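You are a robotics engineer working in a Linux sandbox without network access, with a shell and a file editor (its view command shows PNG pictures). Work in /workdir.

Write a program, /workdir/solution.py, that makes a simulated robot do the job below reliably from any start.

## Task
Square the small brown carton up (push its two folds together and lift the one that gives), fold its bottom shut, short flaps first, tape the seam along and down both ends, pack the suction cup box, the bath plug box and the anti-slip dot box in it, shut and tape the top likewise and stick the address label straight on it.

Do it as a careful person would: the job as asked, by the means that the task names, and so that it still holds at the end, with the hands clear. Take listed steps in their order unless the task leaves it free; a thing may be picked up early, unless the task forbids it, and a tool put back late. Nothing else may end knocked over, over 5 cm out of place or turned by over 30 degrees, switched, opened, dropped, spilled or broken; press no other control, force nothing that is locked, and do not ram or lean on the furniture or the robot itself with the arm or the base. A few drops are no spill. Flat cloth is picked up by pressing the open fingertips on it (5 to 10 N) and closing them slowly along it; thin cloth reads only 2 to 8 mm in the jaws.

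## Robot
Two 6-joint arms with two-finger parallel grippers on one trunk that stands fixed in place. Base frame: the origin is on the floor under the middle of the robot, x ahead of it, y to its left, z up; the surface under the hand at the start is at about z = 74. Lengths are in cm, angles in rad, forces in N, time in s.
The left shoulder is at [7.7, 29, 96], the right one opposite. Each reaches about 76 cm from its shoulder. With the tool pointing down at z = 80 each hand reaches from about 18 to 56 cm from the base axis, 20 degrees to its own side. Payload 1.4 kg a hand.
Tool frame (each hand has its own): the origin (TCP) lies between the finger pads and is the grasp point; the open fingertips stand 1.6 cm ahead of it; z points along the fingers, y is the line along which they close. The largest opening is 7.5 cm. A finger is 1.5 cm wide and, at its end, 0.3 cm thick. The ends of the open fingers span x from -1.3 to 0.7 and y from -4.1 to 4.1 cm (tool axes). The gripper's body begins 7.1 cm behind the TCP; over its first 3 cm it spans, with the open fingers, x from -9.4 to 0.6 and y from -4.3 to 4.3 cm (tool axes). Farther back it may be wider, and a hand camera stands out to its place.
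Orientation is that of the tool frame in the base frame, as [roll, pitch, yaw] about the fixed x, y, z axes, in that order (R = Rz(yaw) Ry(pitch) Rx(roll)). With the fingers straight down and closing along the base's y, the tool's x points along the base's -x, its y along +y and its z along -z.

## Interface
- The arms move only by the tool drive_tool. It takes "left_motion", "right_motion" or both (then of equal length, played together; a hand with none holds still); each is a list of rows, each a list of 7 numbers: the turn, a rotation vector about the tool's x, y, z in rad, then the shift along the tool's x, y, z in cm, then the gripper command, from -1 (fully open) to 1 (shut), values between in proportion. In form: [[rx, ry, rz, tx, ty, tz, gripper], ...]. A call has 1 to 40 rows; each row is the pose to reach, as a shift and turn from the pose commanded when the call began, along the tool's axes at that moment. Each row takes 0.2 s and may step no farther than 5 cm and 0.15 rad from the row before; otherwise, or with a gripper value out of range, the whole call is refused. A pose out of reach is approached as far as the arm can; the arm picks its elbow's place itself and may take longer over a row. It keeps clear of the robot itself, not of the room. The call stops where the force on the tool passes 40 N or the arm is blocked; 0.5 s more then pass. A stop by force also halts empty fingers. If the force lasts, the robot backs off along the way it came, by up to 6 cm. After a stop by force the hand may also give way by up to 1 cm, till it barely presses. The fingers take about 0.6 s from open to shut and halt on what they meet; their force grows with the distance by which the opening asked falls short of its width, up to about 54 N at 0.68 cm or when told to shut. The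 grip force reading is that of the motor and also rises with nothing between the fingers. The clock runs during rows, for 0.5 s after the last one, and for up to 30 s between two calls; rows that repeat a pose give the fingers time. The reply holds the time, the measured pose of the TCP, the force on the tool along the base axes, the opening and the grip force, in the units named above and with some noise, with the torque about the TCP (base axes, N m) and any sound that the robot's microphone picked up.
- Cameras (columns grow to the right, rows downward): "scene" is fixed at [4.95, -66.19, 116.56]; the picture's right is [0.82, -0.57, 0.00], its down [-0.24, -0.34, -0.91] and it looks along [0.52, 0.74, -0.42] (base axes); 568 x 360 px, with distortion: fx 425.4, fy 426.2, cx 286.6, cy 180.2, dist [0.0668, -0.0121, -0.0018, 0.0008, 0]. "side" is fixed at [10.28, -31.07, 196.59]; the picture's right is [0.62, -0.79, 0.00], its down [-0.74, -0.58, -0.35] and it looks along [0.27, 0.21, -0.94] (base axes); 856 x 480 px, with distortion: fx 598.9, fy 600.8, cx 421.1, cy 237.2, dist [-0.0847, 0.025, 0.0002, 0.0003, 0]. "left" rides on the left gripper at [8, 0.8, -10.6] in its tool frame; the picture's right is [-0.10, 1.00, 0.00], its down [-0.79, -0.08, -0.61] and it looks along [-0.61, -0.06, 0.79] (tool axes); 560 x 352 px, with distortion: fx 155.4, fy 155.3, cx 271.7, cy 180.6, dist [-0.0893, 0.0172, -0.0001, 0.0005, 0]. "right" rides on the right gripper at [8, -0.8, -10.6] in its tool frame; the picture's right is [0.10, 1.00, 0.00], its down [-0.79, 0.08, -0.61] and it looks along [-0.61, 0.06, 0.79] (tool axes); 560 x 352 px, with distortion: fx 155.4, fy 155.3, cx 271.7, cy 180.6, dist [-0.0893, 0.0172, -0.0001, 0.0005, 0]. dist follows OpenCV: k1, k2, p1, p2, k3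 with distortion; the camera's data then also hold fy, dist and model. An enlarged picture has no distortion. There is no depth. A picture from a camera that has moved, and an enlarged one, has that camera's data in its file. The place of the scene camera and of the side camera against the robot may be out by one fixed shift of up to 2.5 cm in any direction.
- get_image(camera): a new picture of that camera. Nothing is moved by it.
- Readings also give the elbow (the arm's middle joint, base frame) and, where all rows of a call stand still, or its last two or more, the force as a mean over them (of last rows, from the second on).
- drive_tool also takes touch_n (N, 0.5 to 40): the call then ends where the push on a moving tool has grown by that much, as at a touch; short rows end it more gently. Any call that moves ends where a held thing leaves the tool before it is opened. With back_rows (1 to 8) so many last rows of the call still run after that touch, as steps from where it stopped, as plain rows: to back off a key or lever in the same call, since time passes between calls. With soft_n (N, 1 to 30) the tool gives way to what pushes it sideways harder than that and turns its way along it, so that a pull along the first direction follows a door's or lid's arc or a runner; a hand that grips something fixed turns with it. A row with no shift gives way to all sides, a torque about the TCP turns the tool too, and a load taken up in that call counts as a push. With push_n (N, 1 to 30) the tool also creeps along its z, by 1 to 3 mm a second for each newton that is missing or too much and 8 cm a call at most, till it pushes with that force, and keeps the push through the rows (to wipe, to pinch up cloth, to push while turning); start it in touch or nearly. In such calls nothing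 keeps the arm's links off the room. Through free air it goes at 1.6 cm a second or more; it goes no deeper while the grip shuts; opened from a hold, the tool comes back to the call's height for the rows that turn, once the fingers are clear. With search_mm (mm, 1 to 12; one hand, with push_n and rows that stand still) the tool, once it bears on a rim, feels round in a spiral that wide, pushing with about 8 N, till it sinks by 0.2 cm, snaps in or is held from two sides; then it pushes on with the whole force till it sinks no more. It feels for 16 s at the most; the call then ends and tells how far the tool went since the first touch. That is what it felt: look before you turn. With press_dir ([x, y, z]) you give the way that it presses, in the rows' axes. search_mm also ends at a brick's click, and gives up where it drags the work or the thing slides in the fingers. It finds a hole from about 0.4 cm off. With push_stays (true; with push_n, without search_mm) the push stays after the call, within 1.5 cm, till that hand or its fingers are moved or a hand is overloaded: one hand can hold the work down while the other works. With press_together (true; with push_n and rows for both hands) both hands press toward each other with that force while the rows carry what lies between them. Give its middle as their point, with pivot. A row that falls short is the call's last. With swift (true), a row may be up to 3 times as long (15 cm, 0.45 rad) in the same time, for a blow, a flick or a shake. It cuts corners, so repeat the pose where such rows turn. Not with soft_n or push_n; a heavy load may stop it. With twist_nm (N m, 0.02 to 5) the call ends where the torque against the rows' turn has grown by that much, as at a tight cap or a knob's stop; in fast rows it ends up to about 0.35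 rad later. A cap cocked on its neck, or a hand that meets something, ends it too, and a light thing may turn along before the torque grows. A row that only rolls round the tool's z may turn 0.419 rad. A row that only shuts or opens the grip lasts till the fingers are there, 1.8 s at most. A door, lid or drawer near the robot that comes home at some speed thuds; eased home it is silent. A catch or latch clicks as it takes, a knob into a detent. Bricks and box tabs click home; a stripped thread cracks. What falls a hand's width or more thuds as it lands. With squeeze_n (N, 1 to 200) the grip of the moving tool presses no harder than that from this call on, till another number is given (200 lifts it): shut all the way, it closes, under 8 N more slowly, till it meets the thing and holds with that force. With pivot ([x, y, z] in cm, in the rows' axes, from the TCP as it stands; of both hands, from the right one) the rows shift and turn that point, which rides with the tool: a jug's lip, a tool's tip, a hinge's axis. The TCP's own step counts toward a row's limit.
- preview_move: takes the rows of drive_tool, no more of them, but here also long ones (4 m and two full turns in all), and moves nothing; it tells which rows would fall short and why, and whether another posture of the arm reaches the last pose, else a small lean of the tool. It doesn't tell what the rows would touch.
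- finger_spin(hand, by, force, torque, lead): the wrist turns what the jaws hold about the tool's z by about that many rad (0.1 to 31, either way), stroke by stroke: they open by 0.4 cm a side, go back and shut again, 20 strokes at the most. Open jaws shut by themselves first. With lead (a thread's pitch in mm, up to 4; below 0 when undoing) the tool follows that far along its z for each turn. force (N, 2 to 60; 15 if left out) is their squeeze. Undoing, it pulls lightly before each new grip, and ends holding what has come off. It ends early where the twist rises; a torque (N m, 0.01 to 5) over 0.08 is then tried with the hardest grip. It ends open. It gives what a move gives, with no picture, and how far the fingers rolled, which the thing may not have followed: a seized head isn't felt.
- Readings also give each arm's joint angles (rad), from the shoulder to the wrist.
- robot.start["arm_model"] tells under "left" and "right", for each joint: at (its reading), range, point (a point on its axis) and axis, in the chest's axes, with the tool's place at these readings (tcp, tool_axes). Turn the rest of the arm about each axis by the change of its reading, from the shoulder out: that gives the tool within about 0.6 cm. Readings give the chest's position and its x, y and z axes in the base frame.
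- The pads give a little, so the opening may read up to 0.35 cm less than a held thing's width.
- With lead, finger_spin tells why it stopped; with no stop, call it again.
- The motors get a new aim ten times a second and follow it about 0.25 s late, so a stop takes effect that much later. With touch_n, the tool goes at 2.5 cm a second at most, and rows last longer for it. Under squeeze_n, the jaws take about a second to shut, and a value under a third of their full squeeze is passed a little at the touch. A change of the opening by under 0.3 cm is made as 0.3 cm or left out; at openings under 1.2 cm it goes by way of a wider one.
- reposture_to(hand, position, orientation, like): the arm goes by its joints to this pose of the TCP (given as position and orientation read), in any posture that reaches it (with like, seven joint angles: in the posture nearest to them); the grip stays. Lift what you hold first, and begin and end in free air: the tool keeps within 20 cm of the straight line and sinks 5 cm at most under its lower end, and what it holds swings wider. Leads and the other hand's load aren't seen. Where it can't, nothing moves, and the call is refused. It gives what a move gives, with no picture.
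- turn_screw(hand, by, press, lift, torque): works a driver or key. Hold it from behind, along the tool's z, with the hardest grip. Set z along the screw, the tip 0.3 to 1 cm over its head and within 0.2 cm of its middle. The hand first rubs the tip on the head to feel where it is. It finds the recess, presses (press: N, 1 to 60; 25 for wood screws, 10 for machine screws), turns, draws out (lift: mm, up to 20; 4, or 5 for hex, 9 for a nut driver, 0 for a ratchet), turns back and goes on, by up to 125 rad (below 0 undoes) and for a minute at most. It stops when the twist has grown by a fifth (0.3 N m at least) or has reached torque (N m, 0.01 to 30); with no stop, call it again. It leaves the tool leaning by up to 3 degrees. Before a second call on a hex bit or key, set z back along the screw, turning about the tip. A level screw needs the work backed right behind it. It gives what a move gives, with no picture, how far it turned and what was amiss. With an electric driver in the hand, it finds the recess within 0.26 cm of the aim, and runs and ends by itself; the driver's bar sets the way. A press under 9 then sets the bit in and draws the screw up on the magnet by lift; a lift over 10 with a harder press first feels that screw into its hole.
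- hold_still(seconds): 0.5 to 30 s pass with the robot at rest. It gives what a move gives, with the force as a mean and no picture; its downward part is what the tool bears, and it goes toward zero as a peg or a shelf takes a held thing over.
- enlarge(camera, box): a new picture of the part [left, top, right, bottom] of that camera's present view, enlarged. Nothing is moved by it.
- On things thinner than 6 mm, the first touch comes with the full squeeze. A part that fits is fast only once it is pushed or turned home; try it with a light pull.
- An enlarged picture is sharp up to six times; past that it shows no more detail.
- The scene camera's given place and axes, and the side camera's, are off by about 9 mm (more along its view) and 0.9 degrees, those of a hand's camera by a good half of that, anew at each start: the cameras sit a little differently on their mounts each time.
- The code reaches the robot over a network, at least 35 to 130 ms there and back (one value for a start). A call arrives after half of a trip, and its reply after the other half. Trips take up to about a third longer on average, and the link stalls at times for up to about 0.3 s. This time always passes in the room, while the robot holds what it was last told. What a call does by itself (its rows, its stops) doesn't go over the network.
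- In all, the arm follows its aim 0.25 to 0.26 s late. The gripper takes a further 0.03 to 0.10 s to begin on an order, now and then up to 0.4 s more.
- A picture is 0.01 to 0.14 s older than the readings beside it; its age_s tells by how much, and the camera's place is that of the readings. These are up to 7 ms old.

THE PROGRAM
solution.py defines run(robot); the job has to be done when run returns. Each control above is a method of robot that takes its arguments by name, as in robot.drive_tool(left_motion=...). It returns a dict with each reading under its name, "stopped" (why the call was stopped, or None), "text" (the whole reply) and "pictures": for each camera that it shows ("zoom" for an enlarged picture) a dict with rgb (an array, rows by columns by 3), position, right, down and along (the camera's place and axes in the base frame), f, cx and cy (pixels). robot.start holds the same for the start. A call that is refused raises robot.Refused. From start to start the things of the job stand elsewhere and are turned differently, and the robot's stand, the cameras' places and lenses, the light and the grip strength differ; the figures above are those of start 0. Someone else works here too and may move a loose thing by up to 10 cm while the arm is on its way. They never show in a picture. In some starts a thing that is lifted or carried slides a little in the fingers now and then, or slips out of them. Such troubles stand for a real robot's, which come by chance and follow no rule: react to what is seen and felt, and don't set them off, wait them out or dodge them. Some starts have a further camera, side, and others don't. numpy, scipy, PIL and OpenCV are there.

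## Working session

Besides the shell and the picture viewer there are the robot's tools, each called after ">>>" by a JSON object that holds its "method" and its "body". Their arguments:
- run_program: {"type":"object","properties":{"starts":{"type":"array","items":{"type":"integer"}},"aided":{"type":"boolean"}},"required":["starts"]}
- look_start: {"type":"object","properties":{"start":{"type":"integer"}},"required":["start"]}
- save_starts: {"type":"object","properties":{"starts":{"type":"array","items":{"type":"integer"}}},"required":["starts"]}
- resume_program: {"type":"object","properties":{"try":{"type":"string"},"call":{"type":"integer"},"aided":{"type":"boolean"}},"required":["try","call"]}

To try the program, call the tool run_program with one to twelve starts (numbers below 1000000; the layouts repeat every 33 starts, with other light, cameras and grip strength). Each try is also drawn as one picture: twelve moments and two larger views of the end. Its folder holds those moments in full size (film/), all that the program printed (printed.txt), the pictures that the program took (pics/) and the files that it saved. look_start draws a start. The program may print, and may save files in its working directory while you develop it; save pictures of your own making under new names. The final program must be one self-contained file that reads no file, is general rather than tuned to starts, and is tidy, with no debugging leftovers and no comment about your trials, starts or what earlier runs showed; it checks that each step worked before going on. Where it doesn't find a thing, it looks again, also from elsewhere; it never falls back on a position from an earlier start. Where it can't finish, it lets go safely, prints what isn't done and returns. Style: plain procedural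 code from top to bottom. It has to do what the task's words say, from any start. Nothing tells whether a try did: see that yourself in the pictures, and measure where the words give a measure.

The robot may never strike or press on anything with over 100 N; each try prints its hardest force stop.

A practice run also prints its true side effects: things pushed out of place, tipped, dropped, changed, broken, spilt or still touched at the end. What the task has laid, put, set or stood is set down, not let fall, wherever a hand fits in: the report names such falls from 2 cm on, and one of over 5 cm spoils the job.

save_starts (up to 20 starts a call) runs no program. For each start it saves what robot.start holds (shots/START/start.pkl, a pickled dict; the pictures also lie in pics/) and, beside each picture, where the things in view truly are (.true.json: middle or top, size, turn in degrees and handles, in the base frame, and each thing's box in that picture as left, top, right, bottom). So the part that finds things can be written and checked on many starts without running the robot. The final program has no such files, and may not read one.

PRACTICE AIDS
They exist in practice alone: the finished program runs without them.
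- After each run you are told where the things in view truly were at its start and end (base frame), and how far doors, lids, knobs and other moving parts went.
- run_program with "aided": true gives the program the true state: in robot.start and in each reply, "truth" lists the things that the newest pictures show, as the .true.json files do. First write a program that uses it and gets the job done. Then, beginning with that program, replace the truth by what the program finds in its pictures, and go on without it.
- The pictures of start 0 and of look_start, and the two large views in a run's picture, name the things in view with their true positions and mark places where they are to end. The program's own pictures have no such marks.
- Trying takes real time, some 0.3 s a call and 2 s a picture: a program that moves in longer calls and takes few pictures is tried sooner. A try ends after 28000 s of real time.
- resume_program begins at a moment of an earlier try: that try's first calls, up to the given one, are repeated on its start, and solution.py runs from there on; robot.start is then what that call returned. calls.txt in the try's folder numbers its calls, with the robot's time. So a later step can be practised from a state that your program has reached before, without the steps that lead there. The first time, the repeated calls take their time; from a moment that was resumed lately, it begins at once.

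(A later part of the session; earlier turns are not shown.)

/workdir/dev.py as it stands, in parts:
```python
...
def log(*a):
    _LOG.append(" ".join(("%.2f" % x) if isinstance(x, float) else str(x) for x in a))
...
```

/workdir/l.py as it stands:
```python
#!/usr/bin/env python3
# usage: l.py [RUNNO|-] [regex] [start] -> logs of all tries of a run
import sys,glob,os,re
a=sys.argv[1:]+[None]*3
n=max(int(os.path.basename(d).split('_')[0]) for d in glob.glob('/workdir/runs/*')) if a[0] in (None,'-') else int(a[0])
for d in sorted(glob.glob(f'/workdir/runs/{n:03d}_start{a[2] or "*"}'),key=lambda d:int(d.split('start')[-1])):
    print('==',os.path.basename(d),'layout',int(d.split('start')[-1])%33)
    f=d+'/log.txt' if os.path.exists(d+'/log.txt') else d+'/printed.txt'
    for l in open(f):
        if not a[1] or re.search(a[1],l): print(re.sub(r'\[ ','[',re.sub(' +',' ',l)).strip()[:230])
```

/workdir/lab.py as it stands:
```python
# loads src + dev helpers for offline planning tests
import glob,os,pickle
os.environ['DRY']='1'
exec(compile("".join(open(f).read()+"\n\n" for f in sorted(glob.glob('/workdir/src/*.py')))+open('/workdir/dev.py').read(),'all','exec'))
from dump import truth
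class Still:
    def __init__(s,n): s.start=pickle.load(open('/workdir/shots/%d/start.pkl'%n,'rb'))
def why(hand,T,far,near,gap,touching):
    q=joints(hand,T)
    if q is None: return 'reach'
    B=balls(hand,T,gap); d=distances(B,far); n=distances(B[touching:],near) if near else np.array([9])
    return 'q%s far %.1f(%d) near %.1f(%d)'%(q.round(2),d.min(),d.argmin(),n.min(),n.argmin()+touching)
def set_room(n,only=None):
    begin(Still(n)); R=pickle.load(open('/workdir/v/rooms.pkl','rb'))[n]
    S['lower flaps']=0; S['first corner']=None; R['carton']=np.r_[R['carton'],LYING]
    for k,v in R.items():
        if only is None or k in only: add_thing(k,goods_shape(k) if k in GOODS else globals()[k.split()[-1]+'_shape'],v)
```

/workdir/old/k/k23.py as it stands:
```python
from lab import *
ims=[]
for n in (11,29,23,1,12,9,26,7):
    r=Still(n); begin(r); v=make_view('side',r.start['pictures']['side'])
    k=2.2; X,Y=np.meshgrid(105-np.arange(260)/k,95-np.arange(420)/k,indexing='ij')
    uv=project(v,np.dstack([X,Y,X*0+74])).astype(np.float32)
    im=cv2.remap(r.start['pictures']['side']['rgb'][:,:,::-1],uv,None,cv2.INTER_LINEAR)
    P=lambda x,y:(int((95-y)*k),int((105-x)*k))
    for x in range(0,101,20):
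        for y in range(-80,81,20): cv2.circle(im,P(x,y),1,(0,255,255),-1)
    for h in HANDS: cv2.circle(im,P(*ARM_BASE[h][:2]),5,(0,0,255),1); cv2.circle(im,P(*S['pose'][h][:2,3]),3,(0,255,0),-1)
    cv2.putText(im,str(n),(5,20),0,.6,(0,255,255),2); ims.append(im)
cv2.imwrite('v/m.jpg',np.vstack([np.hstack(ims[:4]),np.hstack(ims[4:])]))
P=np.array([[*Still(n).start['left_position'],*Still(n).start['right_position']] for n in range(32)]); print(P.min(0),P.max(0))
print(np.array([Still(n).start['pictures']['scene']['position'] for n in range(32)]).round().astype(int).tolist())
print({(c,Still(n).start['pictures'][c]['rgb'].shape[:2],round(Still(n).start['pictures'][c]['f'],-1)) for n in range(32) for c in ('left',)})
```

```bash
cd /workdir && cat src/80_job.py src/99_main.py src/10_carton.py
```

```text
# ---------------------------------------------------------------- the job
# Each kind of work on the standing carton has a function that tells how much room there is to spare for it.

BEST_PLACE = vec(42, -8, 46)  # x, y and turn of a standing carton that both arms reach most easily


def short_flap_room(C, theta):
    return plan_short_flaps(C, theta)[0] + 0.3


def closing_room(C, theta):
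    spare = taping_room(C, theta)
    return spare if spare < 0 else min(spare, plan_long_flaps(C, theta)[0] + 0.3)


def packing_room(C, _):
    return plan_stowing(C)[0]


PACKING_NEEDS = [packing_room, short_flap_room, closing_room]


def work_places(needs):
    """The best few places for the standing carton, with a liking each that grows with the count of coming needs met."""
    theta, others, found = np.clip(carton()[1], 86, 110), fixtures("table"), []
    places = [vec(*place) for place in product(range(32, 57, 2), range(-22, 29, 2), range(4, 71, 6))]
    places.sort(key=lambda place: np.linalg.norm((place - BEST_PLACE) / vec(1, 1.5, 3)))
    for count in range(len(needs), 0, -1):
        fitting = []
        for place in places:
            if len(fitting) < 10 and over_table(place) > 8.5 and all(np.abs((place - known) / vec(1, 1, 3)).sum() > 3 for known, liking in fitting if liking > 2 * count - 1.4):
                C = resting(place, STANDING, theta)
                spare = min(1.0, (over_table(place) - 8) / 3, (carton_clearance(C, theta, others) - 1) / 2)
                for need in needs[:count][::-1]:
                    spare = min(spare, need(C, theta)) if spare > 0.1 else 0
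                fitting += [(place, 2 * (count - 1 + spare))] * int(spare > 0.1)
        found += fitting
    log("! places", len(found), *["%s %.1f" % f for f in sorted(found, key=lambda pair: -pair[1])[:2]])  #DEV
    return sorted(found, key=lambda pair: -pair[1])


def make_workable(robot, needs):
    """Stand the carton where the first of its coming needs is met, and if possible the others."""
    look(robot, "carton")
    for least in (0, -0.2, -0.3, -0.3):
        C, theta = carton()
        if C[2, 2] > 0.5 and over_table(C[:3, 3]) > 6 and needs[0](C, theta) > least:
            return
        places = work_places(needs)
        if not places:
            raise Failed("there is no place for the carton")
        (slide_carton if C[2, 2] > 0.5 and numbers_of("carton")[LONG_FLAPS].max() > 33 else carry_by_flap)(robot, places)
    raise Failed("the carton does not stand within reach")


def shut_short_flaps(robot):
    make_workable(robot, [short_flap_room, closing_room])
    fold_short_flaps(robot)


def shut_long_flaps(robot):
    make_workable(robot, [closing_room])
    fold_long_flaps(robot)


def tape(robot):
    if "right" not in S["held"]:
        make_workable(robot, [taping_room])
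        fetch_gun(robot)
    tape_seam(robot)


def lay_down(robot):
    """Lay the carton on its side once its bottom is taped."""
    if not S["lower flaps"]:
        S["lower flaps"], numbers_of("carton")[THETA:] = 90, (180 - carton()[1], 0, 0, 0, 0, UPSIDE_DOWN)
    look(robot, "carton")
    if carton()[0][2, 2] < -0.5:
        topple_carton(robot, work_places(PACKING_NEEDS))
    if carton()[0][2, 2] < -0.5:
        raise Failed("the carton fell back")


def clear_hands(robot):
    for hand in HANDS:
        free_hand(robot, hand)


def steps():
    """The job's steps: what each does, its function and that function's arguments."""
    def shutting(end):
        return [("fold the short %s flaps" % end, shut_short_flaps), ("fold the long %s flaps" % end, shut_long_flaps), ("tape the %s" % end, tape)]

    return [("find the things", survey), ("square the carton up", square_up), *shutting("bottom"), ("turn the carton over", lay_down),
            *[("pack the %s" % name, pack_box, name) for name in PACKING], *shutting("top"),
            ("put the tape gun back", return_gun), ("take the label", take_label), ("stick the label on", stick_label), ("take the hands clear", clear_hands)]


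def free_hand(robot, hand):
    if hand in S["held"] and lost(hand):
        release(robot, hand, 7.5)
    withdraw(robot, hand)
    if hand in S["held"]:
        set_down(robot, hand, S["held"][hand]["numbers"])
    park(robot, hand, standing(other(hand)))


def recover(robot):
    """Get the hands empty and clear after a step went wrong, and see how that left the carton."""
    for action in (lambda: free_hand(robot, "right"), lambda: free_hand(robot, "left"), lambda: look(robot, "carton", carton_guesses())):
        try:
            action()
        except Exception as trouble:
            print("Could not get clear: %s." % trouble)
            log("!! recover", told(trouble))  #DEV


def carry_out(robot, todo):
    """Do the steps in turn, each with a few tries; gives those that are left."""
    for done, (title, step, *arguments) in enumerate(todo):
        begin_step(robot, title)  #DEV
        for _ in range(4):
            try:
                step(robot, *arguments)
                break
            except Exception as trouble:
                print("Could not %s: %s." % (title, trouble))
                log("!! FAILED", title, told(trouble))  #DEV
                recover(robot)
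        else:
            return todo[done:]
    return []
def run(robot):
    begin(robot)
    left_over = carry_out(robot, steps())
    print("Not done: %s." % "; ".join(step[0] for step in left_over) if left_over else "The carton is packed, taped and labelled.")
# ---------------------------------------------------------------- the things on the table
# A thing is a set of coloured blocks (pose, half sizes, colour) that depends on a few numbers, first of all x, y and turn.

TABLE = 74.0


def sin(degrees):
    return math.sin(math.radians(degrees))


def cos(degrees):
    return math.cos(math.radians(degrees))


def yaw_of(v):
    return math.degrees(math.atan2(v[1], v[0]))


def block(T, size, kind=""):
    return T, np.asarray(size, float) / 2, kind


def ring(T, inner, outer, height, kind):
    """A twelve-sided stand-in for a ring."""
    middle = frame(None, ((inner + 0.99 * outer) / 2, 0, 0))
    return [block(T @ frame(turn(UP, a)) @ middle, (0.99 * outer - inner, 0.53 * outer, height), kind) for a in range(0, 360, 30)]


def on_table(numbers, height=0.0):
    return frame(turn(UP, numbers[2]), (numbers[0], numbers[1], TABLE + height))


def add_thing(name, shape, numbers):
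    S["things"][name] = dict(shape=shape, numbers=np.array(numbers, float))


def numbers_of(name):
    return S["things"][name]["numbers"]


def parts_of(name, numbers=None):
    return S["things"][name]["shape"](numbers_of(name) if numbers is None else numbers)


GOODS = {"suction cup box": ("blue", (10, 5.2, 3.6)), "bath plug box": ("yellow", (7.5, 5.5, 3)), "anti-slip dot box": ("green", (13, 4.5, 2.6))}


def goods_shape(name):
    kind, size = GOODS[name]
    return lambda numbers: [block(on_table(numbers, size[2] / 2), size, kind)]


# The carton's frame: origin in the middle of the tube, z toward the end that is worked on next, x toward the long wall
# that is the far one when it stands. Its numbers: x, y, turn, the angle of its corners, those of the upper flaps and its tilt.

LONG, WIDE, HIGH, FLAP, CARD = 22.0, 15.0, 10.1, 7.6, 0.35
FAR, NEAR, LEFT, RIGHT = SIDES = range(4)
STANDING, LYING, UPSIDE_DOWN = 0, -90, -180
PLACE, THETA, FLAPS, LONG_FLAPS, SHORT_FLAPS, TILT = slice(3), 3, slice(4, 8), slice(4, 6), slice(6, 8), 8


def wall(side, theta):
    """Middle of a wall, its direction round the tube, its outward normal, half its length and half its height."""
    across, sign = vec(sin(theta), -cos(theta), 0), 1 if side in (FAR, LEFT) else -1
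    if side in (FAR, NEAR):
        normal = vec(sign, 0, 0)
        return sign * across * WIDE / 2 + normal * CARD / 2, vec(0, 1, 0), normal, LONG / 2, HIGH / 2
    normal = sign * vec(cos(theta), sin(theta), 0)
    return vec(0, sign * LONG / 2, 0) + normal * CARD / 2, across, normal, WIDE / 2, HIGH / 2 - CARD


def flap(side, theta, angle, end=1):
    """Middle of a flap's hinge, the hinge's direction, the flap's direction, its outward normal and half its width."""
    middle, along, normal, half, high = wall(side, theta)
    out = UP * end
    return middle + out * high, along, out * cos(angle) - normal * sin(angle), normal * cos(angle) + out * sin(angle), half - 0.45


def carton_blocks(C, theta, angles=(0, 0, 0, 0), without=None):
    blocks = []
    for side in SIDES:
        middle, along, normal, half, high = wall(side, theta)
        blocks.append(block(C @ frame(np.column_stack([along, normal, cross(along, normal)]), middle), (2 * (half + CARD), CARD, 2 * high), "card"))
        for end, angle in [(-1, S["lower flaps"])] + [(1, angles[side])] * (side != without):
            hinge, along, out, normal, half = flap(side, theta, angle, end)
            blocks.append(block(C @ frame(np.column_stack([along, out, cross(along, out)]), hinge + out * FLAP / 2), (2 * half, FLAP, CARD), "card"))
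    return blocks


def carton_corners(theta):
    low = HIGH / 2 + (CARD / 2 if S["lower flaps"] else FLAP)
    return np.array([(x * (WIDE / 2 * sin(theta) + CARD), y * (LONG / 2 + CARD) - x * WIDE / 2 * cos(theta), z)
                     for x in (-1, 1) for y in (-1, 1) for z in (-low, HIGH / 2 + FLAP)])


def resting(place, tilt, theta, hover=0.0):
    """The carton's frame with its lowest corner on the table."""
    R = turn(UP, place[2]) @ turn((0, 1, 0), tilt)
    return frame(R, (place[0], place[1], TABLE + hover - (carton_corners(theta) @ R[2]).min()))


def bulk(C, theta):
    """One block round the carton."""
    corners = carton_corners(theta)
    return block(C @ frame(None, corners.mean(axis=0)), np.ptp(corners, axis=0))


def carton_shape(numbers):
    return carton_blocks(resting(numbers, numbers[TILT], numbers[THETA]), numbers[THETA], numbers[FLAPS])


def carton():
    """The carton's frame and the angle of its corners."""
    numbers = numbers_of("carton")
    return resting(numbers, numbers[TILT], numbers[THETA]), numbers[THETA]


def carton_but(which, values):
    """The carton's numbers with some of them changed."""
    numbers = numbers_of("carton").copy()
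    numbers[which] = values
    return numbers
```

```bash
cd /workdir && export OMP_NUM_THREADS=1 && ./l.py 074 . 251 | cut -c1-220 | tail -75
```

```text
flap 35: 1 10 99 61 lag [4.1 1. ] F [16. 16.] [1.4 0.7]
flap 35: 1 10 99 62 lag [4.1 1. ] F [16. 16.] [1.4 0.7]
flap 35: 1 10 99 62 lag [4.1 1. ] F [16. 16.] [1.4 0.7]
flap 48: 11 0 99 62 lag [5.1 4.1] F [16. 13.6] [2.4 0.5]
flap 48: 11 0 99 62 lag [4.6 4.6] F [16. 10.9] [2. 0.1]
flap 48: 11 0 99 62 lag [4.7 4.6] F [16. 8.2] [2. 0.1]
flap 48: 11 0 99 63 lag [4.6 4.6] F [16. 5.5] [2. 0.1]
flap 60: 11 0 99 63 lag [5.7 3.9] F [16. 3.1] [2.3 0.2]
flap 60: 11 0 99 63 lag [5.7 3.8] F [16. 2.] [2.4 0.1]
flap 60: 11 0 99 63 lag [5.7 3.8] F [16. 2.] [2.4 0.1]
flap 60: 11 0 99 63 lag [5.7 3.8] F [16. 2.] [2.4 0.1]
flap 72: 11 0 99 63 lag [6.9 2.9] F [16. 2.] [2.9 0.3]
flap 72: 11 0 99 63 lag [6.8 2.9] F [16. 2.] [2.9 0.3]
flap 72: 11 0 99 64 lag [6.8 2.9] F [16. 2.] [2.9 0.3]
flap 72: 11 0 99 64 lag [6.8 2.9] F [16. 2.] [2.9 0.3]
flap 84: 12 0 99 64 lag [7.8 2. ] F [16. 2.] [3.4 0.6]
flap 84: 12 0 99 64 lag [7.8 2.1] F [16. 2.] [3.4 0.6]
flap 84: 12 0 99 64 lag [7.8 2.1] F [16. 2.] [3.4 0.6]
flap 84: 12 0 99 64 lag [7.8 2.1] F [16. 2.] [3.4 0.6]
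flap 94: 12 0 99 65 lag [8.8 1.5] F [16. 2.] [3.9 0.8]
flap 94: 12 0 99 65 lag [8.7 1.5] F [16. 2.] [3.9 0.9]
flap 94: 12 0 99 65 lag [8.6 1.5] F [16. 2.] [3.9 0.9]
flap 94: 12 0 99 65 lag [8.5 1.4] F [14.3 2. ] [3.8 1.1]
flap 96: 12 0 99 65 lag [8.6 1.4] F [11.7 2.1] [3.9 1.2]
flap 96: 12 0 99 65 lag [8.6 1.4] F [9.8 2.1] [3.9 1.2]
flap 96: 12 0 99 65 lag [8.7 1.4] F [8. 2.1] [3.9 1.2]
flap 96: 12 0 99 66 lag [8.7 1.4] F [6.3 2.1] [3.9 1.2]
pressed wall 92 | 12 0 99 66 | LOW 14 -4 0 ? [52.2 -13.3 86.5] yaw 34 tip 1
#300 see carton [47.7 -14. ] [35. 89. 2. 46. 90. 90. 0.] err [0.2 0. ] [0 1 1 46 -9 29] s81 n297 d0.08 [56, 67, 76]
!! FAILED fold the long bottom flaps the long flaps do not stay half shut
#308 see carton [48. -14.] [37. 88. 2. 46. 90. 90. -0.] err [0.2 -0. ] [0 1 1 46 -9 29] s84 n417 d0.07 [80, 83, 79, 71, 66, 70, 41]
#308 see carton [48. -14.] [37. 88. 2. 42. 90. 90. -0.] err [0.2 -0. ] [0 1 1 42 -9 29] s84 n421 d0.08
! long 0.14 (1, 40, -60) (1, 50, 0)
#314 see carton [48. -13.9] [36. 88. 2. 34. 90. 90. -0.] err [0.2 0.1] [-1 1 1 34 -9 29] s83 n351 d0.07
flap 10: 10 0 99 62 lag [4.6 1. ] F [15.7 7.7] [4.2 2.1]
flap 10: 10 0 99 62 lag [3.8 1. ] F [16. 8.5] [4.8 2.4]
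flap 10: 10 0 99 62 lag [3.1 1.9] F [16. 8.1] [4.9 2.3]
flap 10: 10 0 99 62 lag [2.6 1.9] F [16. 7.8] [4.8 2.3]
flap 22: 10 0 99 62 lag [2.8 2.4] F [16. 6.9] [4.5 2.4]
flap 22: 10 0 99 62 lag [2.9 2.4] F [16. 6.] [4.6 2.4]
flap 22: 10 0 99 62 lag [2.9 2.3] F [16. 5.1] [4.6 2.4]
flap 22: 10 0 99 62 lag [2.9 2.3] F [16. 4.2] [4.6 2.4]
flap 35: 11 0 99 62 lag [3.7 2.4] F [16. 3.1] [4.6 2.2]
flap 35: 11 0 99 62 lag [3.8 2.6] F [16. 2.] [4.5 2.1]
flap 35: 11 0 99 62 lag [3.8 2.6] F [16. 2.] [4.5 2.1]
flap 35: 11 0 99 62 lag [3.7 2.6] F [16. 2.] [4.5 2.1]
flap 48: 11 0 99 63 lag [4.8 2.6] F [16. 2.] [4.5 2.1]
flap 48: 11 1 99 63 lag [4.8 2.7] F [16. 2.] [4.5 2. ]
flap 48: 11 1 99 63 lag [5. 2.7] F [16. 2.] [4.5 2. ]
flap 48: 11 1 99 63 lag [5. 2.7] F [16. 2.] [4.5 2. ]
flap 60: 11 1 99 63 lag [5.8 2.6] F [16. 2.] [4.5 2. ]
flap 60: 11 1 99 63 lag [5.9 2.6] F [16. 2.] [4.5 2. ]
flap 60: 11 1 99 63 lag [5.9 2.6] F [16. 2.] [4.5 1.9]
flap 60: 11 1 99 63 lag [5.9 2.7] F [16. 2.] [4.5 1.9]
flap 72: 10 1 99 63 lag [6.7 2.5] F [16. 2.] [4.5 1.8]
flap 72: 10 2 99 63 lag [7.2 2.5] F [16. 2.] [4.5 1.8]
flap 72: 9 2 99 63 lag [7.2 2.6] F [16. 2.] [4.5 1.6]
flap 72: 9 2 99 63 lag [7. 2.6] F [16. 2.] [4.5 1.6]
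flap 84: 9 2 99 63 lag [7.6 2.3] F [16. 2.] [4.5 1.6]
flap 84: 9 2 99 64 lag [7.6 2.3] F [16. 2.] [4.5 1.6]
flap 84: 9 3 99 64 lag [7.6 2.3] F [16. 2.] [4.6 1.5]
flap 84: 9 3 99 64 lag [7.6 2.3] F [16. 2.] [4.6 1.5]
flap 94: 8 3 99 64 lag [8. 1.8] F [16. 2.] [4.6 1.5]
flap 94: 8 2 99 64 lag [8. 1.8] F [16. 2.] [4.7 1.4]
flap 94: 8 2 99 64 lag [7.7 1.8] F [16. 2.] [4.7 1.4]
#346 drive_tool stopped in row 1 (left hand): the arm was blocked (hand on something outside); the commanded pose is now the measured one
flap 94: 2 1 99 62 lag [10.5 2.3] F [16. 2.] [4.9 1.5]
#347 drive_tool stopped in row 21 (left hand): the arm was blocked (hand on something outside); the commanded pose is now the measured one
flap 96: 3 2 99 61 lag [9.5 2.2] F [16. 2.] [4.4 1.5]
#348 drive_tool stopped in row 21 (left hand): the arm was blocked (hand on something outside); the commanded pose is now the measured one
!! FAILED fold the long bottom flaps something blocks the flaps
!! recover the right hand finds no free way
#357 see carton [59. -8.3] [31. 88. 1. 1. 90. 90. -0.] err [0.1 0. ] [0 0 0 0 -8 29] s88 n337 d0.07 [82, 83, 69, 64, 49, 65, 38]
! LEFT ['fold the long bottom flaps']
real time 1339 s, calls 357, sim 666 s
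```

```bash
cd /workdir && cat src/35_survey.py
```

```text
# ---------------------------------------------------------------- finding things

TABLE_SIZE = vec(55.2, 123.6)
DRAWINGS = [(22.9, y) for y in (15, 5, -5, -15)] + [(14, y) for y in (15, 5, -5)] + [(5, y) for y in (11.3, 8.7, -8.7, -11.3)]
LOOKOUTS = (((27, 24, 104), (15, 6, -30), 0), ((31, 10, 104), (12, -14, -30), 70), ((39, 20, 104), (10, -8, -30), -70))
CAMERA, GAZE = vec(8, 0, -10.6), unit((-0.25, 0, 1))  # in the tool's frame, where the camera is and where it sees past the fingers
PLACE_SPREAD = (2, 2, 10)
MIRROR = np.diag([1.0, -1.0, 1.0, 1.0])


def top_shape(numbers):
    return [block(on_table(numbers, -0.1), (*TABLE_SIZE, 0.2), "cool grey")]


def table_shape(numbers):
    return [block(on_table(numbers, -10), (300, 300, 20))]


def walls_shape(numbers):
    """The table stands in a corner, and a door's lever stands out from the left wall."""
    return [block(on_table(numbers) @ frame(None, middle), size) for middle, size in
            (((TABLE_SIZE[0] / 2 + 11.5, 0, 0), (20, 300, 200)), ((0, TABLE_SIZE[1] / 2 + 11.5, 0), (300, 20, 200)), ((-43, 66, 28), (22, 18, 6)))]


def leaflet_face(numbers):
    return on_table(numbers) @ frame(turn((0, 1, 0), -61), (-9.65, 0, 0))


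def leaflet_shape(numbers):
    return [block(leaflet_face(numbers) @ frame(None, (15.1, 0, -0.15)), (30.2, 42, 0.3), "white")]


def roll_shape(numbers):
    return ring(on_table(numbers, 2.4), 3.8, 5.4, 4.8, "brown") + [block(on_table(numbers, 2.4), (10, 10, 4.8))]


def paper_shape(numbers):
    return [block(on_table(numbers, 1.2), (30, 14, 2.4), "card")]


def over_table(places):
    """How far places lie within the table's edges."""
    return (TABLE_SIZE / 2 - np.abs(at(inv(on_table(numbers_of("table"))), places)[..., :2])).min(axis=-1)


def carton_outline(numbers):
    """One block round the carton, up to its lowest upper flap."""
    corners = np.array([at(T, CORNERS * half) for T, half, _ in carton_shape(numbers)])
    low, high = corners.min(axis=(0, 1)), corners.max(axis=(0, 1))
    if abs(numbers[TILT] - STANDING) < 1:
        high[2] = max(corners[2::3, :, 2].max(axis=1).min(), corners[0, :, 2].max())
    return [block(frame(None, (low + high) / 2), high - low, "card")]


def best_fit(views, name, shape, guesses, spread=PLACE_SPREAD):
    """Fit a thing from each of some guesses, which come with a worth each, and keep the best."""
    tried, most = [], max(worth for worth, _ in guesses)
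    for worth, numbers in guesses:
        if worth >= most - 0.35 * abs(most):
            add_thing(name, shape, numbers)
            fit(views, {name: spread}, (14, 9, 6, 4, 3))
            tried.append(dict(S["things"][name], worth=worth))
    S["things"][name] = max(tried, key=lambda thing: thing["worth"] / 2 + quality(thing))
    return S["things"][name]


def quality(thing):
    return thing["share"] * thing["count"] / (thing["count"] + 20)


def well_seen(name):
    thing = S["things"][name]
    return thing["share"] > (0.55 if name == "carton" else 0.4) and (thing["count"] > 25 or quality(thing) > 0.33) and thing["doubt"][:2].max() < 0.3


def recognise(views):
    """Find all the things on the table, and with them how the cameras and the arms truly stand."""
    zero, flat = np.zeros(3), vec(0, 0, 0, 2, 0, 0, 0, 0, LYING)
    S.update({"things": {}, "lower flaps": 0, "first corner": None})
    flat[:3] = search(views, carton_outline(flat), (42, 0), 40, range(-90, 90, 6))[0][1]
    add_thing("carton", carton_shape, flat)
    fit(views, {"carton": (3, 3, 6, 0, 0, 0, 0, 0, 0)}, (36, 26, 18, 12, 8, 5, 4), True)
    drawings = [block(leaflet_face(zero) @ frame(None, (x, y, 0)), (5.5, 6.5, 0.1), "brown") for x, y in DRAWINGS]
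    best_fit(views, "leaflet", leaflet_shape, search(views, drawings, flat, 50, range(-75, 76, 3))[:1], (1, 1, 2))
    L, yaw = on_table(numbers_of("leaflet")), numbers_of("leaflet")[2]
    best_fit(views, "table", top_shape, search(views, top_shape(zero), at(L, (-17.6, 3, 0)), 2, yaw + np.arange(-4, 5))[:1], (1, 1, 3))
    table = numbers_of("table")
    add_thing("table", table_shape, table)
    add_thing("walls", walls_shape, table)
    wanted = [("paper", paper_shape, range(0, 180, 6)), ("gun", gun_shape, range(0, 360, 6)), ("feeder", feeder_shape, range(-70, 71, 10))]
    wanted += [(name, goods_shape(name), range(0, 180, 15)) for name in GOODS] + [(name, roll_shape, [0]) for name in ("roll", "other roll")]
    for name, shape, yaws in wanted:
        best_fit(views, name, shape, search(views, shape(zero), table, 62, table[2] + np.array(yaws), room("table")))
    spreads = {name: np.r_[PLACE_SPREAD, 0 * thing["numbers"][3:]] for name, thing in S["things"].items() if thing.get("share", 0) > 0.25}
    fit(views, spreads, (20, 14, 9, 6, 4, 3, 3), True)
    for hand in HANDS:
        set_skew(hand, skew_for(hand, *np.split(S["cameras"][hand]["numbers"][6:], [6])))


def snapshot(robot, camera):
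    """A camera's view since the last move."""
    if camera not in S["views"]:
        S["views"][camera] = make_view(camera, note(robot.get_image(camera=camera))["pictures"][camera])
    return S["views"][camera]


def views_of(robot, point):
    """The views of the fixed cameras and of those on the hands that face a point."""
    return [snapshot(robot, camera) for camera in S["cameras"] if camera not in HANDS or unit(at(inv(S["pose"][camera]), point) - CAMERA) @ GAZE > 0.4]


def middle_of(name):
    """The middle of a thing and how far it reaches from there."""
    corners = np.vstack([at(T, CORNERS * half) for T, half, _ in coloured(name)])
    middle = (corners.min(axis=0) + corners.max(axis=0)) / 2
    return middle, np.linalg.norm(corners - middle, axis=1).max()


def peer(robot, hands, middle, size, liking, left_out=None):
    """Take the hand that suits best to where its camera sees round a point, along a direction that a function likes; gives that view."""
    blocks, options = room(), []
    for hand, R, distance in product(hands, leanings(60), (17 + size, 22 + 1.4 * size, 30 + 1.4 * size)):
        T = frame(R, middle - R @ (CAMERA + GAZE * distance))
        if slack(hand, T) > 0.1:
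            options.append((liking(R @ GAZE) - 0.08 * np.abs(reached(hand, T) - reached(hand, S["pose"][hand])).sum() - distance / 50, hand, T))
    for _, hand, T in sorted(options, key=lambda option: -option[0]):
        clear = spare_room(balls(hand, T, 7.5), blocks, standing(other(hand))).min() > 4
        if clear and first_hit(at(T, CAMERA), middle[None], room(left_out))[1][0] > np.linalg.norm(middle - at(T, CAMERA)):
            travel(robot, hand, T)
            return [snapshot(robot, hand)]
    return []


def new_view(robot, hands, name, views):
    """Add to the views one of a thing from a new side."""
    middle, size = middle_of(name)
    known = [unit(middle - view["T"][:3, 3]) for view in views if np.linalg.norm(middle - view["T"][:3, 3]) < 32 + 1.5 * size]
    views += peer(robot, hands, middle, size, lambda gaze: min([np.linalg.norm(gaze - way) for way in known] + [0.8]), name)


def survey(robot):
    """Look the table over from above, then its things from nearer by."""
    views = [make_view(camera, picture) for camera, picture in robot.start["pictures"].items()]
    for point, way, roll in LOOKOUTS:
        left = tool(point, way, (-1, 0, -1)) @ frame(turn(UP, roll))
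        right = shifted(MIRROR @ left @ MIRROR, (0, -12, 0))
        drive(robot, {hand: joint_path(hand, S["aim"][hand], T) for hand, T in zip(HANDS, (left, right))})
        views += [snapshot(robot, camera) for camera in (HANDS if roll else S["cameras"])]
    for hand in HANDS:
        seat_camera(hand, views)
    recognise(views)
    for hand, name in (("right", "gun"), ("left", "feeder"), ("left", "carton"), ("left", "bath plug box"), ("right", "carton"), ("right", "gun")):
        new_view(robot, [hand], name, views)
    recognise(views)
    S["gun's place"] = numbers_of("gun").copy()
    keep_look(robot, "survey", views)  #DEV


def locate(views, name, believed, reach):
    """Find a thing in the views within reach of where it is believed to be."""
    shape, plain = S["things"][name]["shape"], np.r_[0, 0, 0, believed[3:]]
    if name == "carton":
        loose = (14 if abs(believed[TILT] - STANDING) < 1 else 4) * np.r_[1, 1, believed[SHORT_FLAPS] < 80]
        pattern, yaws, spread = carton_outline(plain), range(-40, 41, 8), (*PLACE_SPREAD, 1 if S["lower flaps"] else 6, *loose, 0)
    else:
        pattern, yaws, spread = shape(plain), range(-90, 90, 15) if name in GOODS else range(-60, 61, 6), PLACE_SPREAD
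    guesses = [(worth, np.r_[place, believed[3:]]) for worth, place in search(views, pattern, believed, reach, believed[2] + np.array(yaws))[:4]]
    return best_fit(views, name, shape, guesses + [(guesses[0][0], believed)], spread)


def carton_guesses():
    """Other ways in which the carton may have come to be."""
    if abs(numbers_of("carton")[TILT] - STANDING) < 1:
        flaps = [*product((0, 55), repeat=2), (90, 90)] if numbers_of("carton")[SHORT_FLAPS].min() > 80 else []
        return [carton_but(LONG_FLAPS, angles) for angles in flaps] + [carton_but(TILT, LYING)]
    return [carton_but(THETA, theta) for theta in (2, 25, 50, 75) if not S["lower flaps"]] + [carton_but(TILT, tilt) for tilt in (STANDING, LYING, UPSIDE_DOWN)[:2 + (S["lower flaps"] > 0)]]


def look(robot, name, others=(), free=HANDS):
    """See where a thing is now, if need be from elsewhere with the free hands; it may also be as other sets of numbers say."""
    before = S["things"][name]
    views = views_of(robot, middle_of(name)[0])
    for reach in (13, 14, 20, 30, 45):
        found = [locate(views, name, numbers, reach) for numbers in (before["numbers"], *others)]
        S["things"][name] = max(found, key=lambda thing: quality(thing) + 0.03 * (thing is found[0]))
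        keep_look(robot, name, views, before, found)  #DEV
        if well_seen(name):
            return
        S["things"][name] = before
        if not free:
            return
        others = carton_guesses() if name == "carton" and reach > 13 else others
        new_view(robot, [hand for hand in free if hand not in S["load"]], name, views)
    raise Failed("the %s is not to be seen" % name)


def stayed(robot, name):
    """Whether a thing is still where the hands are about to take it."""
    aims, before = dict(S["aim"]), numbers_of(name)
    look(robot, name)
    if np.linalg.norm((numbers_of(name) - before)[PLACE] * vec(1, 1, middle_of(name)[1] / 60)) > 1.5:
        return False
    if any(S["aim"][hand] is not aims[hand] for hand in HANDS):
        travel_both(robot, aims, S["grip"])
    return True


def confirm(robot, name):
    if not stayed(robot, name):
        raise Failed("the %s was moved" % name)


def shows(robot, kind, points):
    """For each camera that can see some points, the share of them that has a colour."""
    seen = []
    for view in views_of(robot, points.mean(axis=0)):
        colours, shown = colours_at(view, project(view, points))
        shown &= first_hit(view["T"][:3, 3], points, packed([part for name in S["things"] for part in coloured(name)]))[1] > np.linalg.norm(points - view["T"][:3, 3], axis=1) - 1
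        if shown.sum() > len(points) / 3:
            seen.append(likeness(colours[shown], kind).mean())
    log("  shows", kind, np.round(seen, 2))  #DEV
    return seen
```

```bash
cd /workdir && export OMP_NUM_THREADS=1 && ./l.py 074 . 251 | cut -c1-200 | grep -n "" | sed -n '/! short/,/! long/p' | head -50; cat k25.py; cat k23.py | head -40
```

```text
31:! short 0.45 (-3.5, -1, 12, 0, 0) (-3.5, -1, 0, 40, 15)
32:flap 15: 1 0 14 12 lag [0.4 0.5] F [6.2 4.8] [-0.3 0.2]
33:flap 30: 0 -2 31 16 lag [0.2 0.9] F [6.5 6.1] [-0.2 0.2]
34:flap 45: -2 -5 44 30 lag [0.4 1.1] F [7.2 8. ] [-0.2 0.3]
35:flap 45: -2 -3 52 46 lag [0.2 0.1] F [6.6 6.8] [-0.6 0.5]
36:flap 60: -2 -4 65 56 lag [0.1 0.3] F [6.1 6.9] [-0.7 0.6]
37:flap 75: -2 -2 84 80 lag [0.2 0.7] F [4.6 5.8] [-0.8 0.7]
38:flap 90: -2 2 90 83 lag [0.5 1. ] F [4.7 7.1] [-0.8 0.7]
39:flap 110: -2 8 126 88 lag [0.3 2. ] F [2. 11.] [-0.8 0.8]
40:flap 110: -2 8 112 91 lag [0.3 1.9] F [2.2 13.9] [-0.6 0.6]
41:flap 110: -2 8 112 91 lag [0.1 1.8] F [2.4 16. ] [-0.6 0.6]
42:flap 110: -2 8 112 91 lag [0.1 1.6] F [2.3 16. ] [-0.6 0.7]
43:flap 130: -2 12 152 109 lag [0.1 4.9] F [2.5 15.6] [0.7 -0.3]
44:flap 130: -2 12 152 109 lag [0.1 4.6] F [2.2 15. ] [0.7 -0.4]
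45:flap 130: -2 12 152 109 lag [0.1 4.6] F [2. 14.6] [0.7 -0.4]
46:flap 130: -2 12 152 109 lag [0.3 4.6] F [2. 14.2] [0.7 -0.4]
47:pinched wall 87 | -1 -0 166 89 | [47.6 -14.5 86.6] yaw 46 tip 0
48:#97 t236 L p[37.4 -9.7 87.3] e[0.2 0.1 0.1] a0.7 F[-2 1 2] g1.8 R p[53.1 -24.9 93.2] e[1.2 0.4 4.9] a6.4 F[-3 0 11] g1.7
49:! ==== 3 fold the long bottom flaps t240 ck s3 call 99
50:#103 see carton [44.8 -14. ] [40. 91. -3. 0. 90. 90. 0.] err [0. -0.2] [-1 1 -2 2 -10 29] s76 n257 d0.09
51:! long 1.11 (1, 50, -50) (1, 50, 0)
# usage: k25.py RUN/START CK calls hand : nearest things of the model
exec(open('/workdir/lab.py').read())
r,s=sys.argv[1].split('/'); d='/workdir/runs/%03d_start%s'%(int(r),s)
n,old=pickle.load(open(d+'/ck_%s.pkl'%sys.argv[2],'rb')); restore_state(old)
rec=pickle.load(open(d+'/rec.pkl','rb')); hand=sys.argv[4]
want=[i for part in sys.argv[3].split(',') for i in range(int(part.split('-')[0]),int(part.split('-')[-1])+1)]
class Rb: truth={}
rb=Rb()
print('feeder',numbers_of('feeder'))
for n,name,kw,r,a0 in rec:
    if 'truth' in r: rb.truth={t["name"].replace("small brown carton ", ""): t for t in r["truth"]}
    if n in want and name!='get_image':
        note(r); B=standing(hand); o=[]
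        for k in S['things']:
            if k in GOODS or k in ('carton','gun'):
                p=true_place(rb,k)
                if p is not None: numbers_of(k)[:]=p
            dd=distances(B,packed(parts_of(k))); o.append((round(float(dd.min()),1),k[:6],int(dd.argmin())))
        o.append((round(between(B,standing(other(hand))),1),'arm',0))
        print(n,S['pose'][hand][:3,3].round(1),'z',S['pose'][hand][:3,2].round(2),'x',S['pose'][hand][:3,0].round(2),'F',S['force'][hand].round(),sorted(o)[:3],'slack %.2f'%slack(hand,S['pose'][hand]))
# usage: k23.py RUN/START CK a-b hand : fingertip in the true seam frame
exec(open('/workdir/lab.py').read())
import sys
r,s=sys.argv[1].split('/'); d='/workdir/runs/%03d_start%s'%(int(r),s)
n,old=pickle.load(open(d+'/ck_%s.pkl'%sys.argv[2],'rb')); restore_state(old)
rec=pickle.load(open(d+'/rec.pkl','rb')); hand=sys.argv[4]
class Rb: pass
rb=Rb()
want=[i for part in sys.argv[3].split(',') for i in range(int(part.split('-')[0]),int(part.split('-')[-1])+1)]
for n,name,kw,r,aim in rec:
    if 'truth' in r: rb.truth={t["name"].replace("small brown carton ", ""): t for t in r["truth"]}
    if n in want and name!='get_image':
        note(r); C,th,fl=true_carton(rb); B=seam_frame(C); T=inv(B)@S['pose'][hand]
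        print(n,name[:5],kw,'tip',at(T,TIP).round(1),'y',T[:3,1].round(2),'F',(B[:3,:3].T@S['force'][hand]).round(0),'gap',S['gap'][hand],'gf',r[hand+'_grip_force'],[round(fl.get((s,1),-1)) for s in range(4)])
```

```bash
cd /workdir && export OMP_NUM_THREADS=1 && grep -n "" runs/074_start251/calls.txt | sed -n '76,100p' | cut -c1-100; python k25.py 74/251 s2 80-98 right; python k24.py 74/251 s2 84-97 right 2>&1 | tail -15
```

```text
76:76 209.6 s drive_tool
77:77 209.7 s get_image
78:78 209.9 s get_image
79:79 210.1 s get_image
80:80 210.2 s get_image
81:81 213.8 s drive_tool
82:82 215.0 s drive_tool
83:83 216.2 s drive_tool
84:84 217.2 s drive_tool
85:85 218.2 s drive_tool
86:86 219.2 s drive_tool
87:87 220.3 s drive_tool
88:88 221.5 s drive_tool
89:89 222.5 s drive_tool
90:90 223.5 s drive_tool
91:91 224.4 s drive_tool
92:92 225.7 s drive_tool
93:93 226.8 s drive_tool
94:94 227.6 s drive_tool
95:95 228.5 s drive_tool
96:96 231.4 s drive_tool
97:97 236.0 s hold_still
98:98 237.2 s drive_tool
99:99 239.6 s drive_tool
100:100 239.7 s get_image
feeder [ 76.83   8.92 -21.67]
81 [ 54.1 -28.   98.1] z [ 0.48  0.43 -0.77] x [-0.59 -0.5  -0.64] F [ 6. -3.  2.] [(9.0, 'carton', 2), (14.4, 'arm', 0), (22.5, 'table', 3)] slack 0.66
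82 [ 53.8 -27.6  98.1] z [ 0.51  0.4  -0.76] x [-0.58 -0.5  -0.65] F [ 3. -3.  2.] [(8.7, 'carton', 2), (14.6, 'arm', 0), (22.5, 'table', 2)] slack 0.74
83 [ 53.1 -26.6  97.6] z [ 0.52  0.4  -0.75] x [-0.56 -0.5  -0.66] F [ 5. -4.  5.] [(7.7, 'carton', 2), (12.2, 'arm', 0), (22.0, 'table', 2)] slack 0.81
84 [ 52.1 -25.8  96.6] z [ 0.48  0.42 -0.77] x [-0.59 -0.5  -0.64] F [ 4. -4.  3.] [(6.4, 'carton', 2), (11.0, 'arm', 0), (21.0, 'table', 3)] slack 0.78
85 [ 51.8 -25.4  95.9] z [ 0.43  0.38 -0.82] x [-0.62 -0.53 -0.57] F [ 0. -2.  4.] [(5.6, 'carton', 2), (9.8, 'arm', 0), (20.4, 'table', 3)] slack 0.70
86 [ 51.3 -24.8  94. ] z [ 0.36  0.34 -0.87] x [-0.66 -0.57 -0.49] F [-3.  0.  5.] [(3.7, 'carton', 2), (8.7, 'arm', 0), (18.3, 'table', 3)] slack 0.63
87 [ 51.4 -24.9  93.7] z [ 0.31  0.29 -0.91] x [-0.69 -0.59 -0.42] F [-6. -0.  8.] [(3.6, 'carton', 0), (8.9, 'arm', 0), (18.0, 'table', 3)] slack 0.53
88 [ 51.7 -25.   93.4] z [ 0.26  0.21 -0.94] x [-0.71 -0.62 -0.33] F [-5.  2. 12.] [(3.3, 'carton', 0), (8.9, 'arm', 0), (17.7, 'table', 2)] slack 0.42
89 [ 52.1 -25.5  93.2] z [ 0.28  0.17 -0.95] x [-0.72 -0.62 -0.32] F [-3.  2. 18.] [(3.6, 'carton', 0), (9.2, 'arm', 0), (17.4, 'table', 2)] slack 0.44
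90 [ 52.  -25.4  93.2] z [ 0.27  0.17 -0.95] x [-0.72 -0.62 -0.32] F [-5.  1. 24.] [(3.5, 'carton', 0), (9.3, 'arm', 0), (17.4, 'table', 2)] slack 0.43
91 [ 52.  -25.4  93. ] z [ 0.27  0.17 -0.95] x [-0.72 -0.63 -0.31] F [-6.  1. 24.] [(3.4, 'carton', 0), (9.3, 'arm', 0), (17.2, 'table', 2)] slack 0.43
92 [ 55.1 -27.6  92.9] z [ 0.33  0.08 -0.94] x [-0.7  -0.64 -0.31] F [-4.  1. 22.] [(5.7, 'carton', 6), (12.2, 'arm', 0), (16.7, 'table', 2)] slack 0.45
93 [ 54.8 -27.6  92.6] z [ 0.33  0.08 -0.94] x [-0.7  -0.65 -0.3 ] F [-2. -0. 26.] [(5.5, 'carton', 6), (12.1, 'arm', 0), (16.4, 'table', 2)] slack 0.46
94 [ 54.8 -27.6  92.6] z [ 0.33  0.08 -0.94] x [-0.7  -0.65 -0.3 ] F [ 0.  0. 25.] [(5.4, 'carton', 6), (12.1, 'arm', 0), (16.4, 'table', 2)] slack 0.46
95 [ 54.8 -27.5  92.7] z [ 0.33  0.08 -0.94] x [-0.7  -0.65 -0.31] F [-0. -1. 24.] [(5.4, 'carton', 6), (12.0, 'arm', 0), (16.5, 'table', 2)] slack 0.47
96 [ 53.1 -24.9  93.1] z [ 0.27  0.19 -0.94] x [-0.72 -0.61 -0.33] F [-4. -2. 11.] [(5.3, 'carton', 0), (9.9, 'arm', 0), (17.5, 'table', 2)] slack 0.39
97 [ 53.1 -24.9  93.2] z [ 0.27  0.19 -0.94] x [-0.72 -0.61 -0.33] F [-3. -0. 11.] [(5.3, 'carton', 0), (9.9, 'arm', 0), (17.5, 'table', 2)] slack 0.40
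98 [ 54.5 -25.6  93.5] z [ 0.33  0.16 -0.93] x [-0.71 -0.61 -0.36] F [-0. -3. 10.] [(4.0, 'carton', 0), (10.6, 'arm', 0), (17.6, 'table', 2)] slack 0.45
84 [ 3.1 -2.   1.8] [-3.  -8.2 -2. ] [ 4. -4.  3.] 
85 [ 2.4 -1.1  2.5] [-0.9 -7.  -0.7] [ 0. -2.  4.] 
86 [1.3 0.2 2.1] [ 1.4 -4.7  0.5] [-3.  0.  5.] 
87 [0.3 0.8 2.8] [ 2.5 -3.   0.9] [-6. -0.  8.] 
88 [-1.2  2.   3.9] [ 4.4 -0.7  1.3] [-5.  2. 12.] 
89 [-0.3  1.6  5.2] [ 3.3 -3.4  0.7] [-3.  2. 18.] 
90 [0.4 1.3 6.4] [ 3.1 -5.6  0.3] [-5.  1. 24.] 
91 [0.9 1.2 7. ] [ 2.9 -6.9  0.3] [-6.  1. 24.] 
92 [1.3 1.1 7.5] [ 2.3 -7.4  1.4] [-4.  1. 22.] 
93 [3.  1.  8.3] [  2.5 -11.9   1.1] [-2. -0. 26.] 
94 [3.1 0.8 8.2] [  2.2 -12.1   1.1] [ 0.  0. 25.] 
95 [3.1 0.7 8.2] [  1.8 -12.5   1. ] [-0. -1. 24.] 
96 [1.2 0.4 4.9] [ 1.6 -6.2 -0.3] [-4. -2. 11.] 
```

```bash
cd /workdir && export OMP_NUM_THREADS=1 && python k23.py 74/251 s3 81-99 right; grep -n "def seam_frame" -A8 src/60_tape.py; ls runs/074_start251/ runs/074_start251/pics | head -60; cat exp/all.py; sed -n 1,200p dev.py | grep -n "def " 
```

```text
81 drive {} tip [-13.5   3.6   5. ] y [ 1.   -0.1   0.01] F [-7. -2.  1.] gap 7.49 gf 0.0 [1, 0, 14, 12]
82 drive {} tip [-13.    3.7   5. ] y [ 0.99 -0.12 -0.03] F [-4.  0.  2.] gap 7.45 gf 0.0 [0, -2, 31, 16]
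83 drive {} tip [-11.9   3.5   4.6] y [ 0.99 -0.12 -0.04] F [-7. -0.  5.] gap 7.45 gf 0.0 [-2, -5, 44, 30]
84 drive {} tip [-10.9   3.6   3.5] y [ 0.99 -0.1   0.01] F [-5. -0.  3.] gap 7.45 gf 0.2 [-2, -3, 52, 46]
85 drive {} tip [-10.5   3.5   2.8] y [ 0.99 -0.1   0.01] F [-2.  1.  4.] gap 7.49 gf 0.1 [-2, -4, 65, 56]
86 drive {} tip [-10.    3.6   0.7] y [ 1.   -0.09  0.02] F [3. 2. 5.] gap 7.49 gf 0.6 [-2, -2, 84, 80]
87 drive {} tip [-10.1   3.7   0.4] y [ 1.   -0.1   0.01] F [4. 4. 8.] gap 7.49 gf 0.0 [-2, 2, 90, 83]
88 drive {} tip [-10.4   3.8  -0. ] y [ 0.99 -0.11 -0.01] F [ 5.  2. 12.] gap 7.49 gf 0.2 [-2, 8, 126, 88]
89 drive {} tip [-10.8   3.9  -0.3] y [ 0.99 -0.12 -0.05] F [ 3.  1. 18.] gap 7.49 gf 0.0 [-2, 8, 112, 91]
90 drive {} tip [-10.7   3.9  -0.4] y [ 0.99 -0.12 -0.05] F [ 4.  2. 24.] gap 7.49 gf 0.0 [-2, 8, 112, 91]
91 drive {} tip [-10.7   3.9  -0.6] y [ 0.99 -0.11 -0.05] F [ 6.  3. 24.] gap 7.49 gf 0.1 [-2, 8, 112, 91]
92 drive {} tip [-12.4   3.6  -1.8] y [ 0.98 -0.12 -0.16] F [ 4.  2. 22.] gap 7.49 gf 0.6 [-2, 12, 152, 109]
93 drive {} tip [-12.1   3.8  -2. ] y [ 0.98 -0.12 -0.16] F [ 1.  1. 26.] gap 7.49 gf 0.6 [-2, 12, 152, 109]
94 drive {} tip [-12.1   3.7  -2. ] y [ 0.98 -0.12 -0.16] F [-0. -0. 25.] gap 7.49 gf 0.4 [-2, 12, 152, 109]
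95 drive {} tip [-12.1   3.6  -2. ] y [ 0.98 -0.12 -0.16] F [-1.  1. 24.] gap 7.49 gf 0.4 [-2, 12, 152, 109]
96 drive {'squeeze_n': 30} tip [-11.3   3.1  -0.2] y [ 0.99 -0.11 -0.03] F [ 2.  4. 11.] gap 1.72 gf 0.0 [-1, 0, 166, 89]
97 hold_ {'seconds': 4} tip [-11.3   3.1  -0.2] y [ 0.99 -0.11 -0.03] F [ 2.  2. 11.] gap 1.72 gf 0.1 [-1, 0, 166, 89]
98 drive {'squeeze_n': 200} tip [-14.    3.4   0.2] y [ 0.99 -0.14 -0.08] F [-2.  2. 10.] gap 7.49 gf 0.0 [-1, 0, 122, 89]
99 drive {} tip [-13.8   1.4   3.1] y [ 1.   -0.    0.01] F [-2. -2.  1.] gap 7.49 gf 0.1 [-1, -1, 100, 61]
86:def seam_frame(C):
87-    """Origin in the middle of the shut flaps, x along the seam to the left, z up."""
88-    along = C[:3, 1] * np.sign(C[1, 1])
89-    return frame(turn(UP, yaw_of(along)), at(C, (0, 0, (HIGH + CARD) / 2)))
90-
91-
92-def rolling(B, along, height, tilt):
93-    """The gun with its roller's axis at a place in the seam's frame; tilt 0 has the nose down, more has it forward."""
94-    x, y = vec(sin(tilt), 0, -cos(tilt)), vec(-cos(tilt), 0, -sin(tilt))
runs/074_start251/:
calls.txt
ck_s0.pkl
ck_s1.pkl
ck_s2.pkl
ck_s3.pkl
film
film.png
log.txt
look_023_surv.pkl
look_026_cart.pkl
look_032_cart.pkl
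look_043_cart.pkl
look_055_cart.pkl
look_061_cart.pkl
look_070_cart.pkl
look_074_cart.pkl
look_080_cart.pkl
look_103_cart.pkl
look_109_cart.pkl
look_149_cart.pkl
look_157_cart.pkl
look_162_cart.pkl
look_171_cart.pkl
look_176_cart.pkl
look_182_cart.pkl
look_222_cart.pkl
look_232_cart.pkl
look_238_cart.pkl
look_247_cart.pkl
look_252_cart.pkl
look_258_cart.pkl
look_300_cart.pkl
look_308_cart.pkl
look_314_cart.pkl
look_357_cart.pkl
pics
printed.txt
rec.pkl
solution.py

runs/074_start251/pics:
000_left.json
000_left.png
000_right.json
000_right.png
000_scene.json
000_scene.png
000_side.json
000_side.png
002_scene.json
002_scene.png
003_right.json
003_right.png
004_left.json
004_left.png
005_side.json
005_side.png
007_left.json
007_left.png
def experiment(robot):
    if not RESUME and not DRY and int(robot.start["pictures"]["scene"]["rgb"].sum()) % 2:
        robot.start = dict(robot.start, pictures={k: v for k, v in robot.start["pictures"].items() if k != "side"}); log("! NO SIDE")
    left = carry_out(robot, steps()[S.get("step", 0):])
    log("! LEFT", [s[0] for s in left][:1])
8:def log(*a):
11:    def __init__(self, robot, n=0):
15:    def __getattr__(self, name):
17:        def call(**kw):
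29:def state(robot, tag="", hands=HANDS):
35:def angles(robot):
40:def dev_project(cam, P):
44:def snap(robot, tag, centre=None, size=22, cams=("scene",)):
60:def checkpoint(robot, tag):
64:def run(robot):
83:def true_flat(robot):
88:def hzoom(robot, tag, hand, centre, size):
97:def tr(robot, *names):
100:def true_carton(robot):
120:def carton_state(robot, tag=""):
127:def jmove(robot, hand, *poses, **kw):
133:def both(robot, L, R, cm=2.5, rad=0.11, **kw):
140:    def __init__(self, *blocks): self.blocks = list(blocks)
141:    def __call__(self, numbers): return self.blocks
142:def room0():
150:def true_numbers(robot, tag=""):
156:def see_carton(robot, tag=""):
161:def skew0():
164:def gun_state(robot, key):
168:def boxes_state(robot):
173:def true_look(robot, *names):
177:def look_from(robot, hand, target, side, dist=22):
185:def begin_step(robot, title):
190:def true_place(robot, name):
196:def plain_state():
199:def restore_state(old):
```

```bash
cd /workdir && cat > k46.py <<'E'
import glob,re,sys
# last lag for each angle in each push sequence
for d in sorted(glob.glob('runs/0[67]*_start*')):
    try: L=open(d+'/log.txt').read().split('\n')
    except: continue
    seq=None; out=[]
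    for l in L+['! long']:
        if l.startswith('! short') or l.startswith('! long'):
            if seq and seq[1]:
                m=max((max(v),a) for a,v in seq[1].items())
                if m[0]>1.8: out.append('%s %.1f@%d %s'%(seq[0],m[0],m[1],seq[2]))
            seq=[l.split()[1],{},'']
        m=re.match(r'flap (\d+):.*lag \[\s*([\d.]+)\s+([\d.]+)\s*\]',l)
        if m and seq: seq[1][int(m[1])]=(float(m[2]),float(m[3]))
        if 'FAILED fold' in l and seq: seq[2]='F'
    if out: print(d[5:],out)
E
python k46.py
```

```text
(no output)
```

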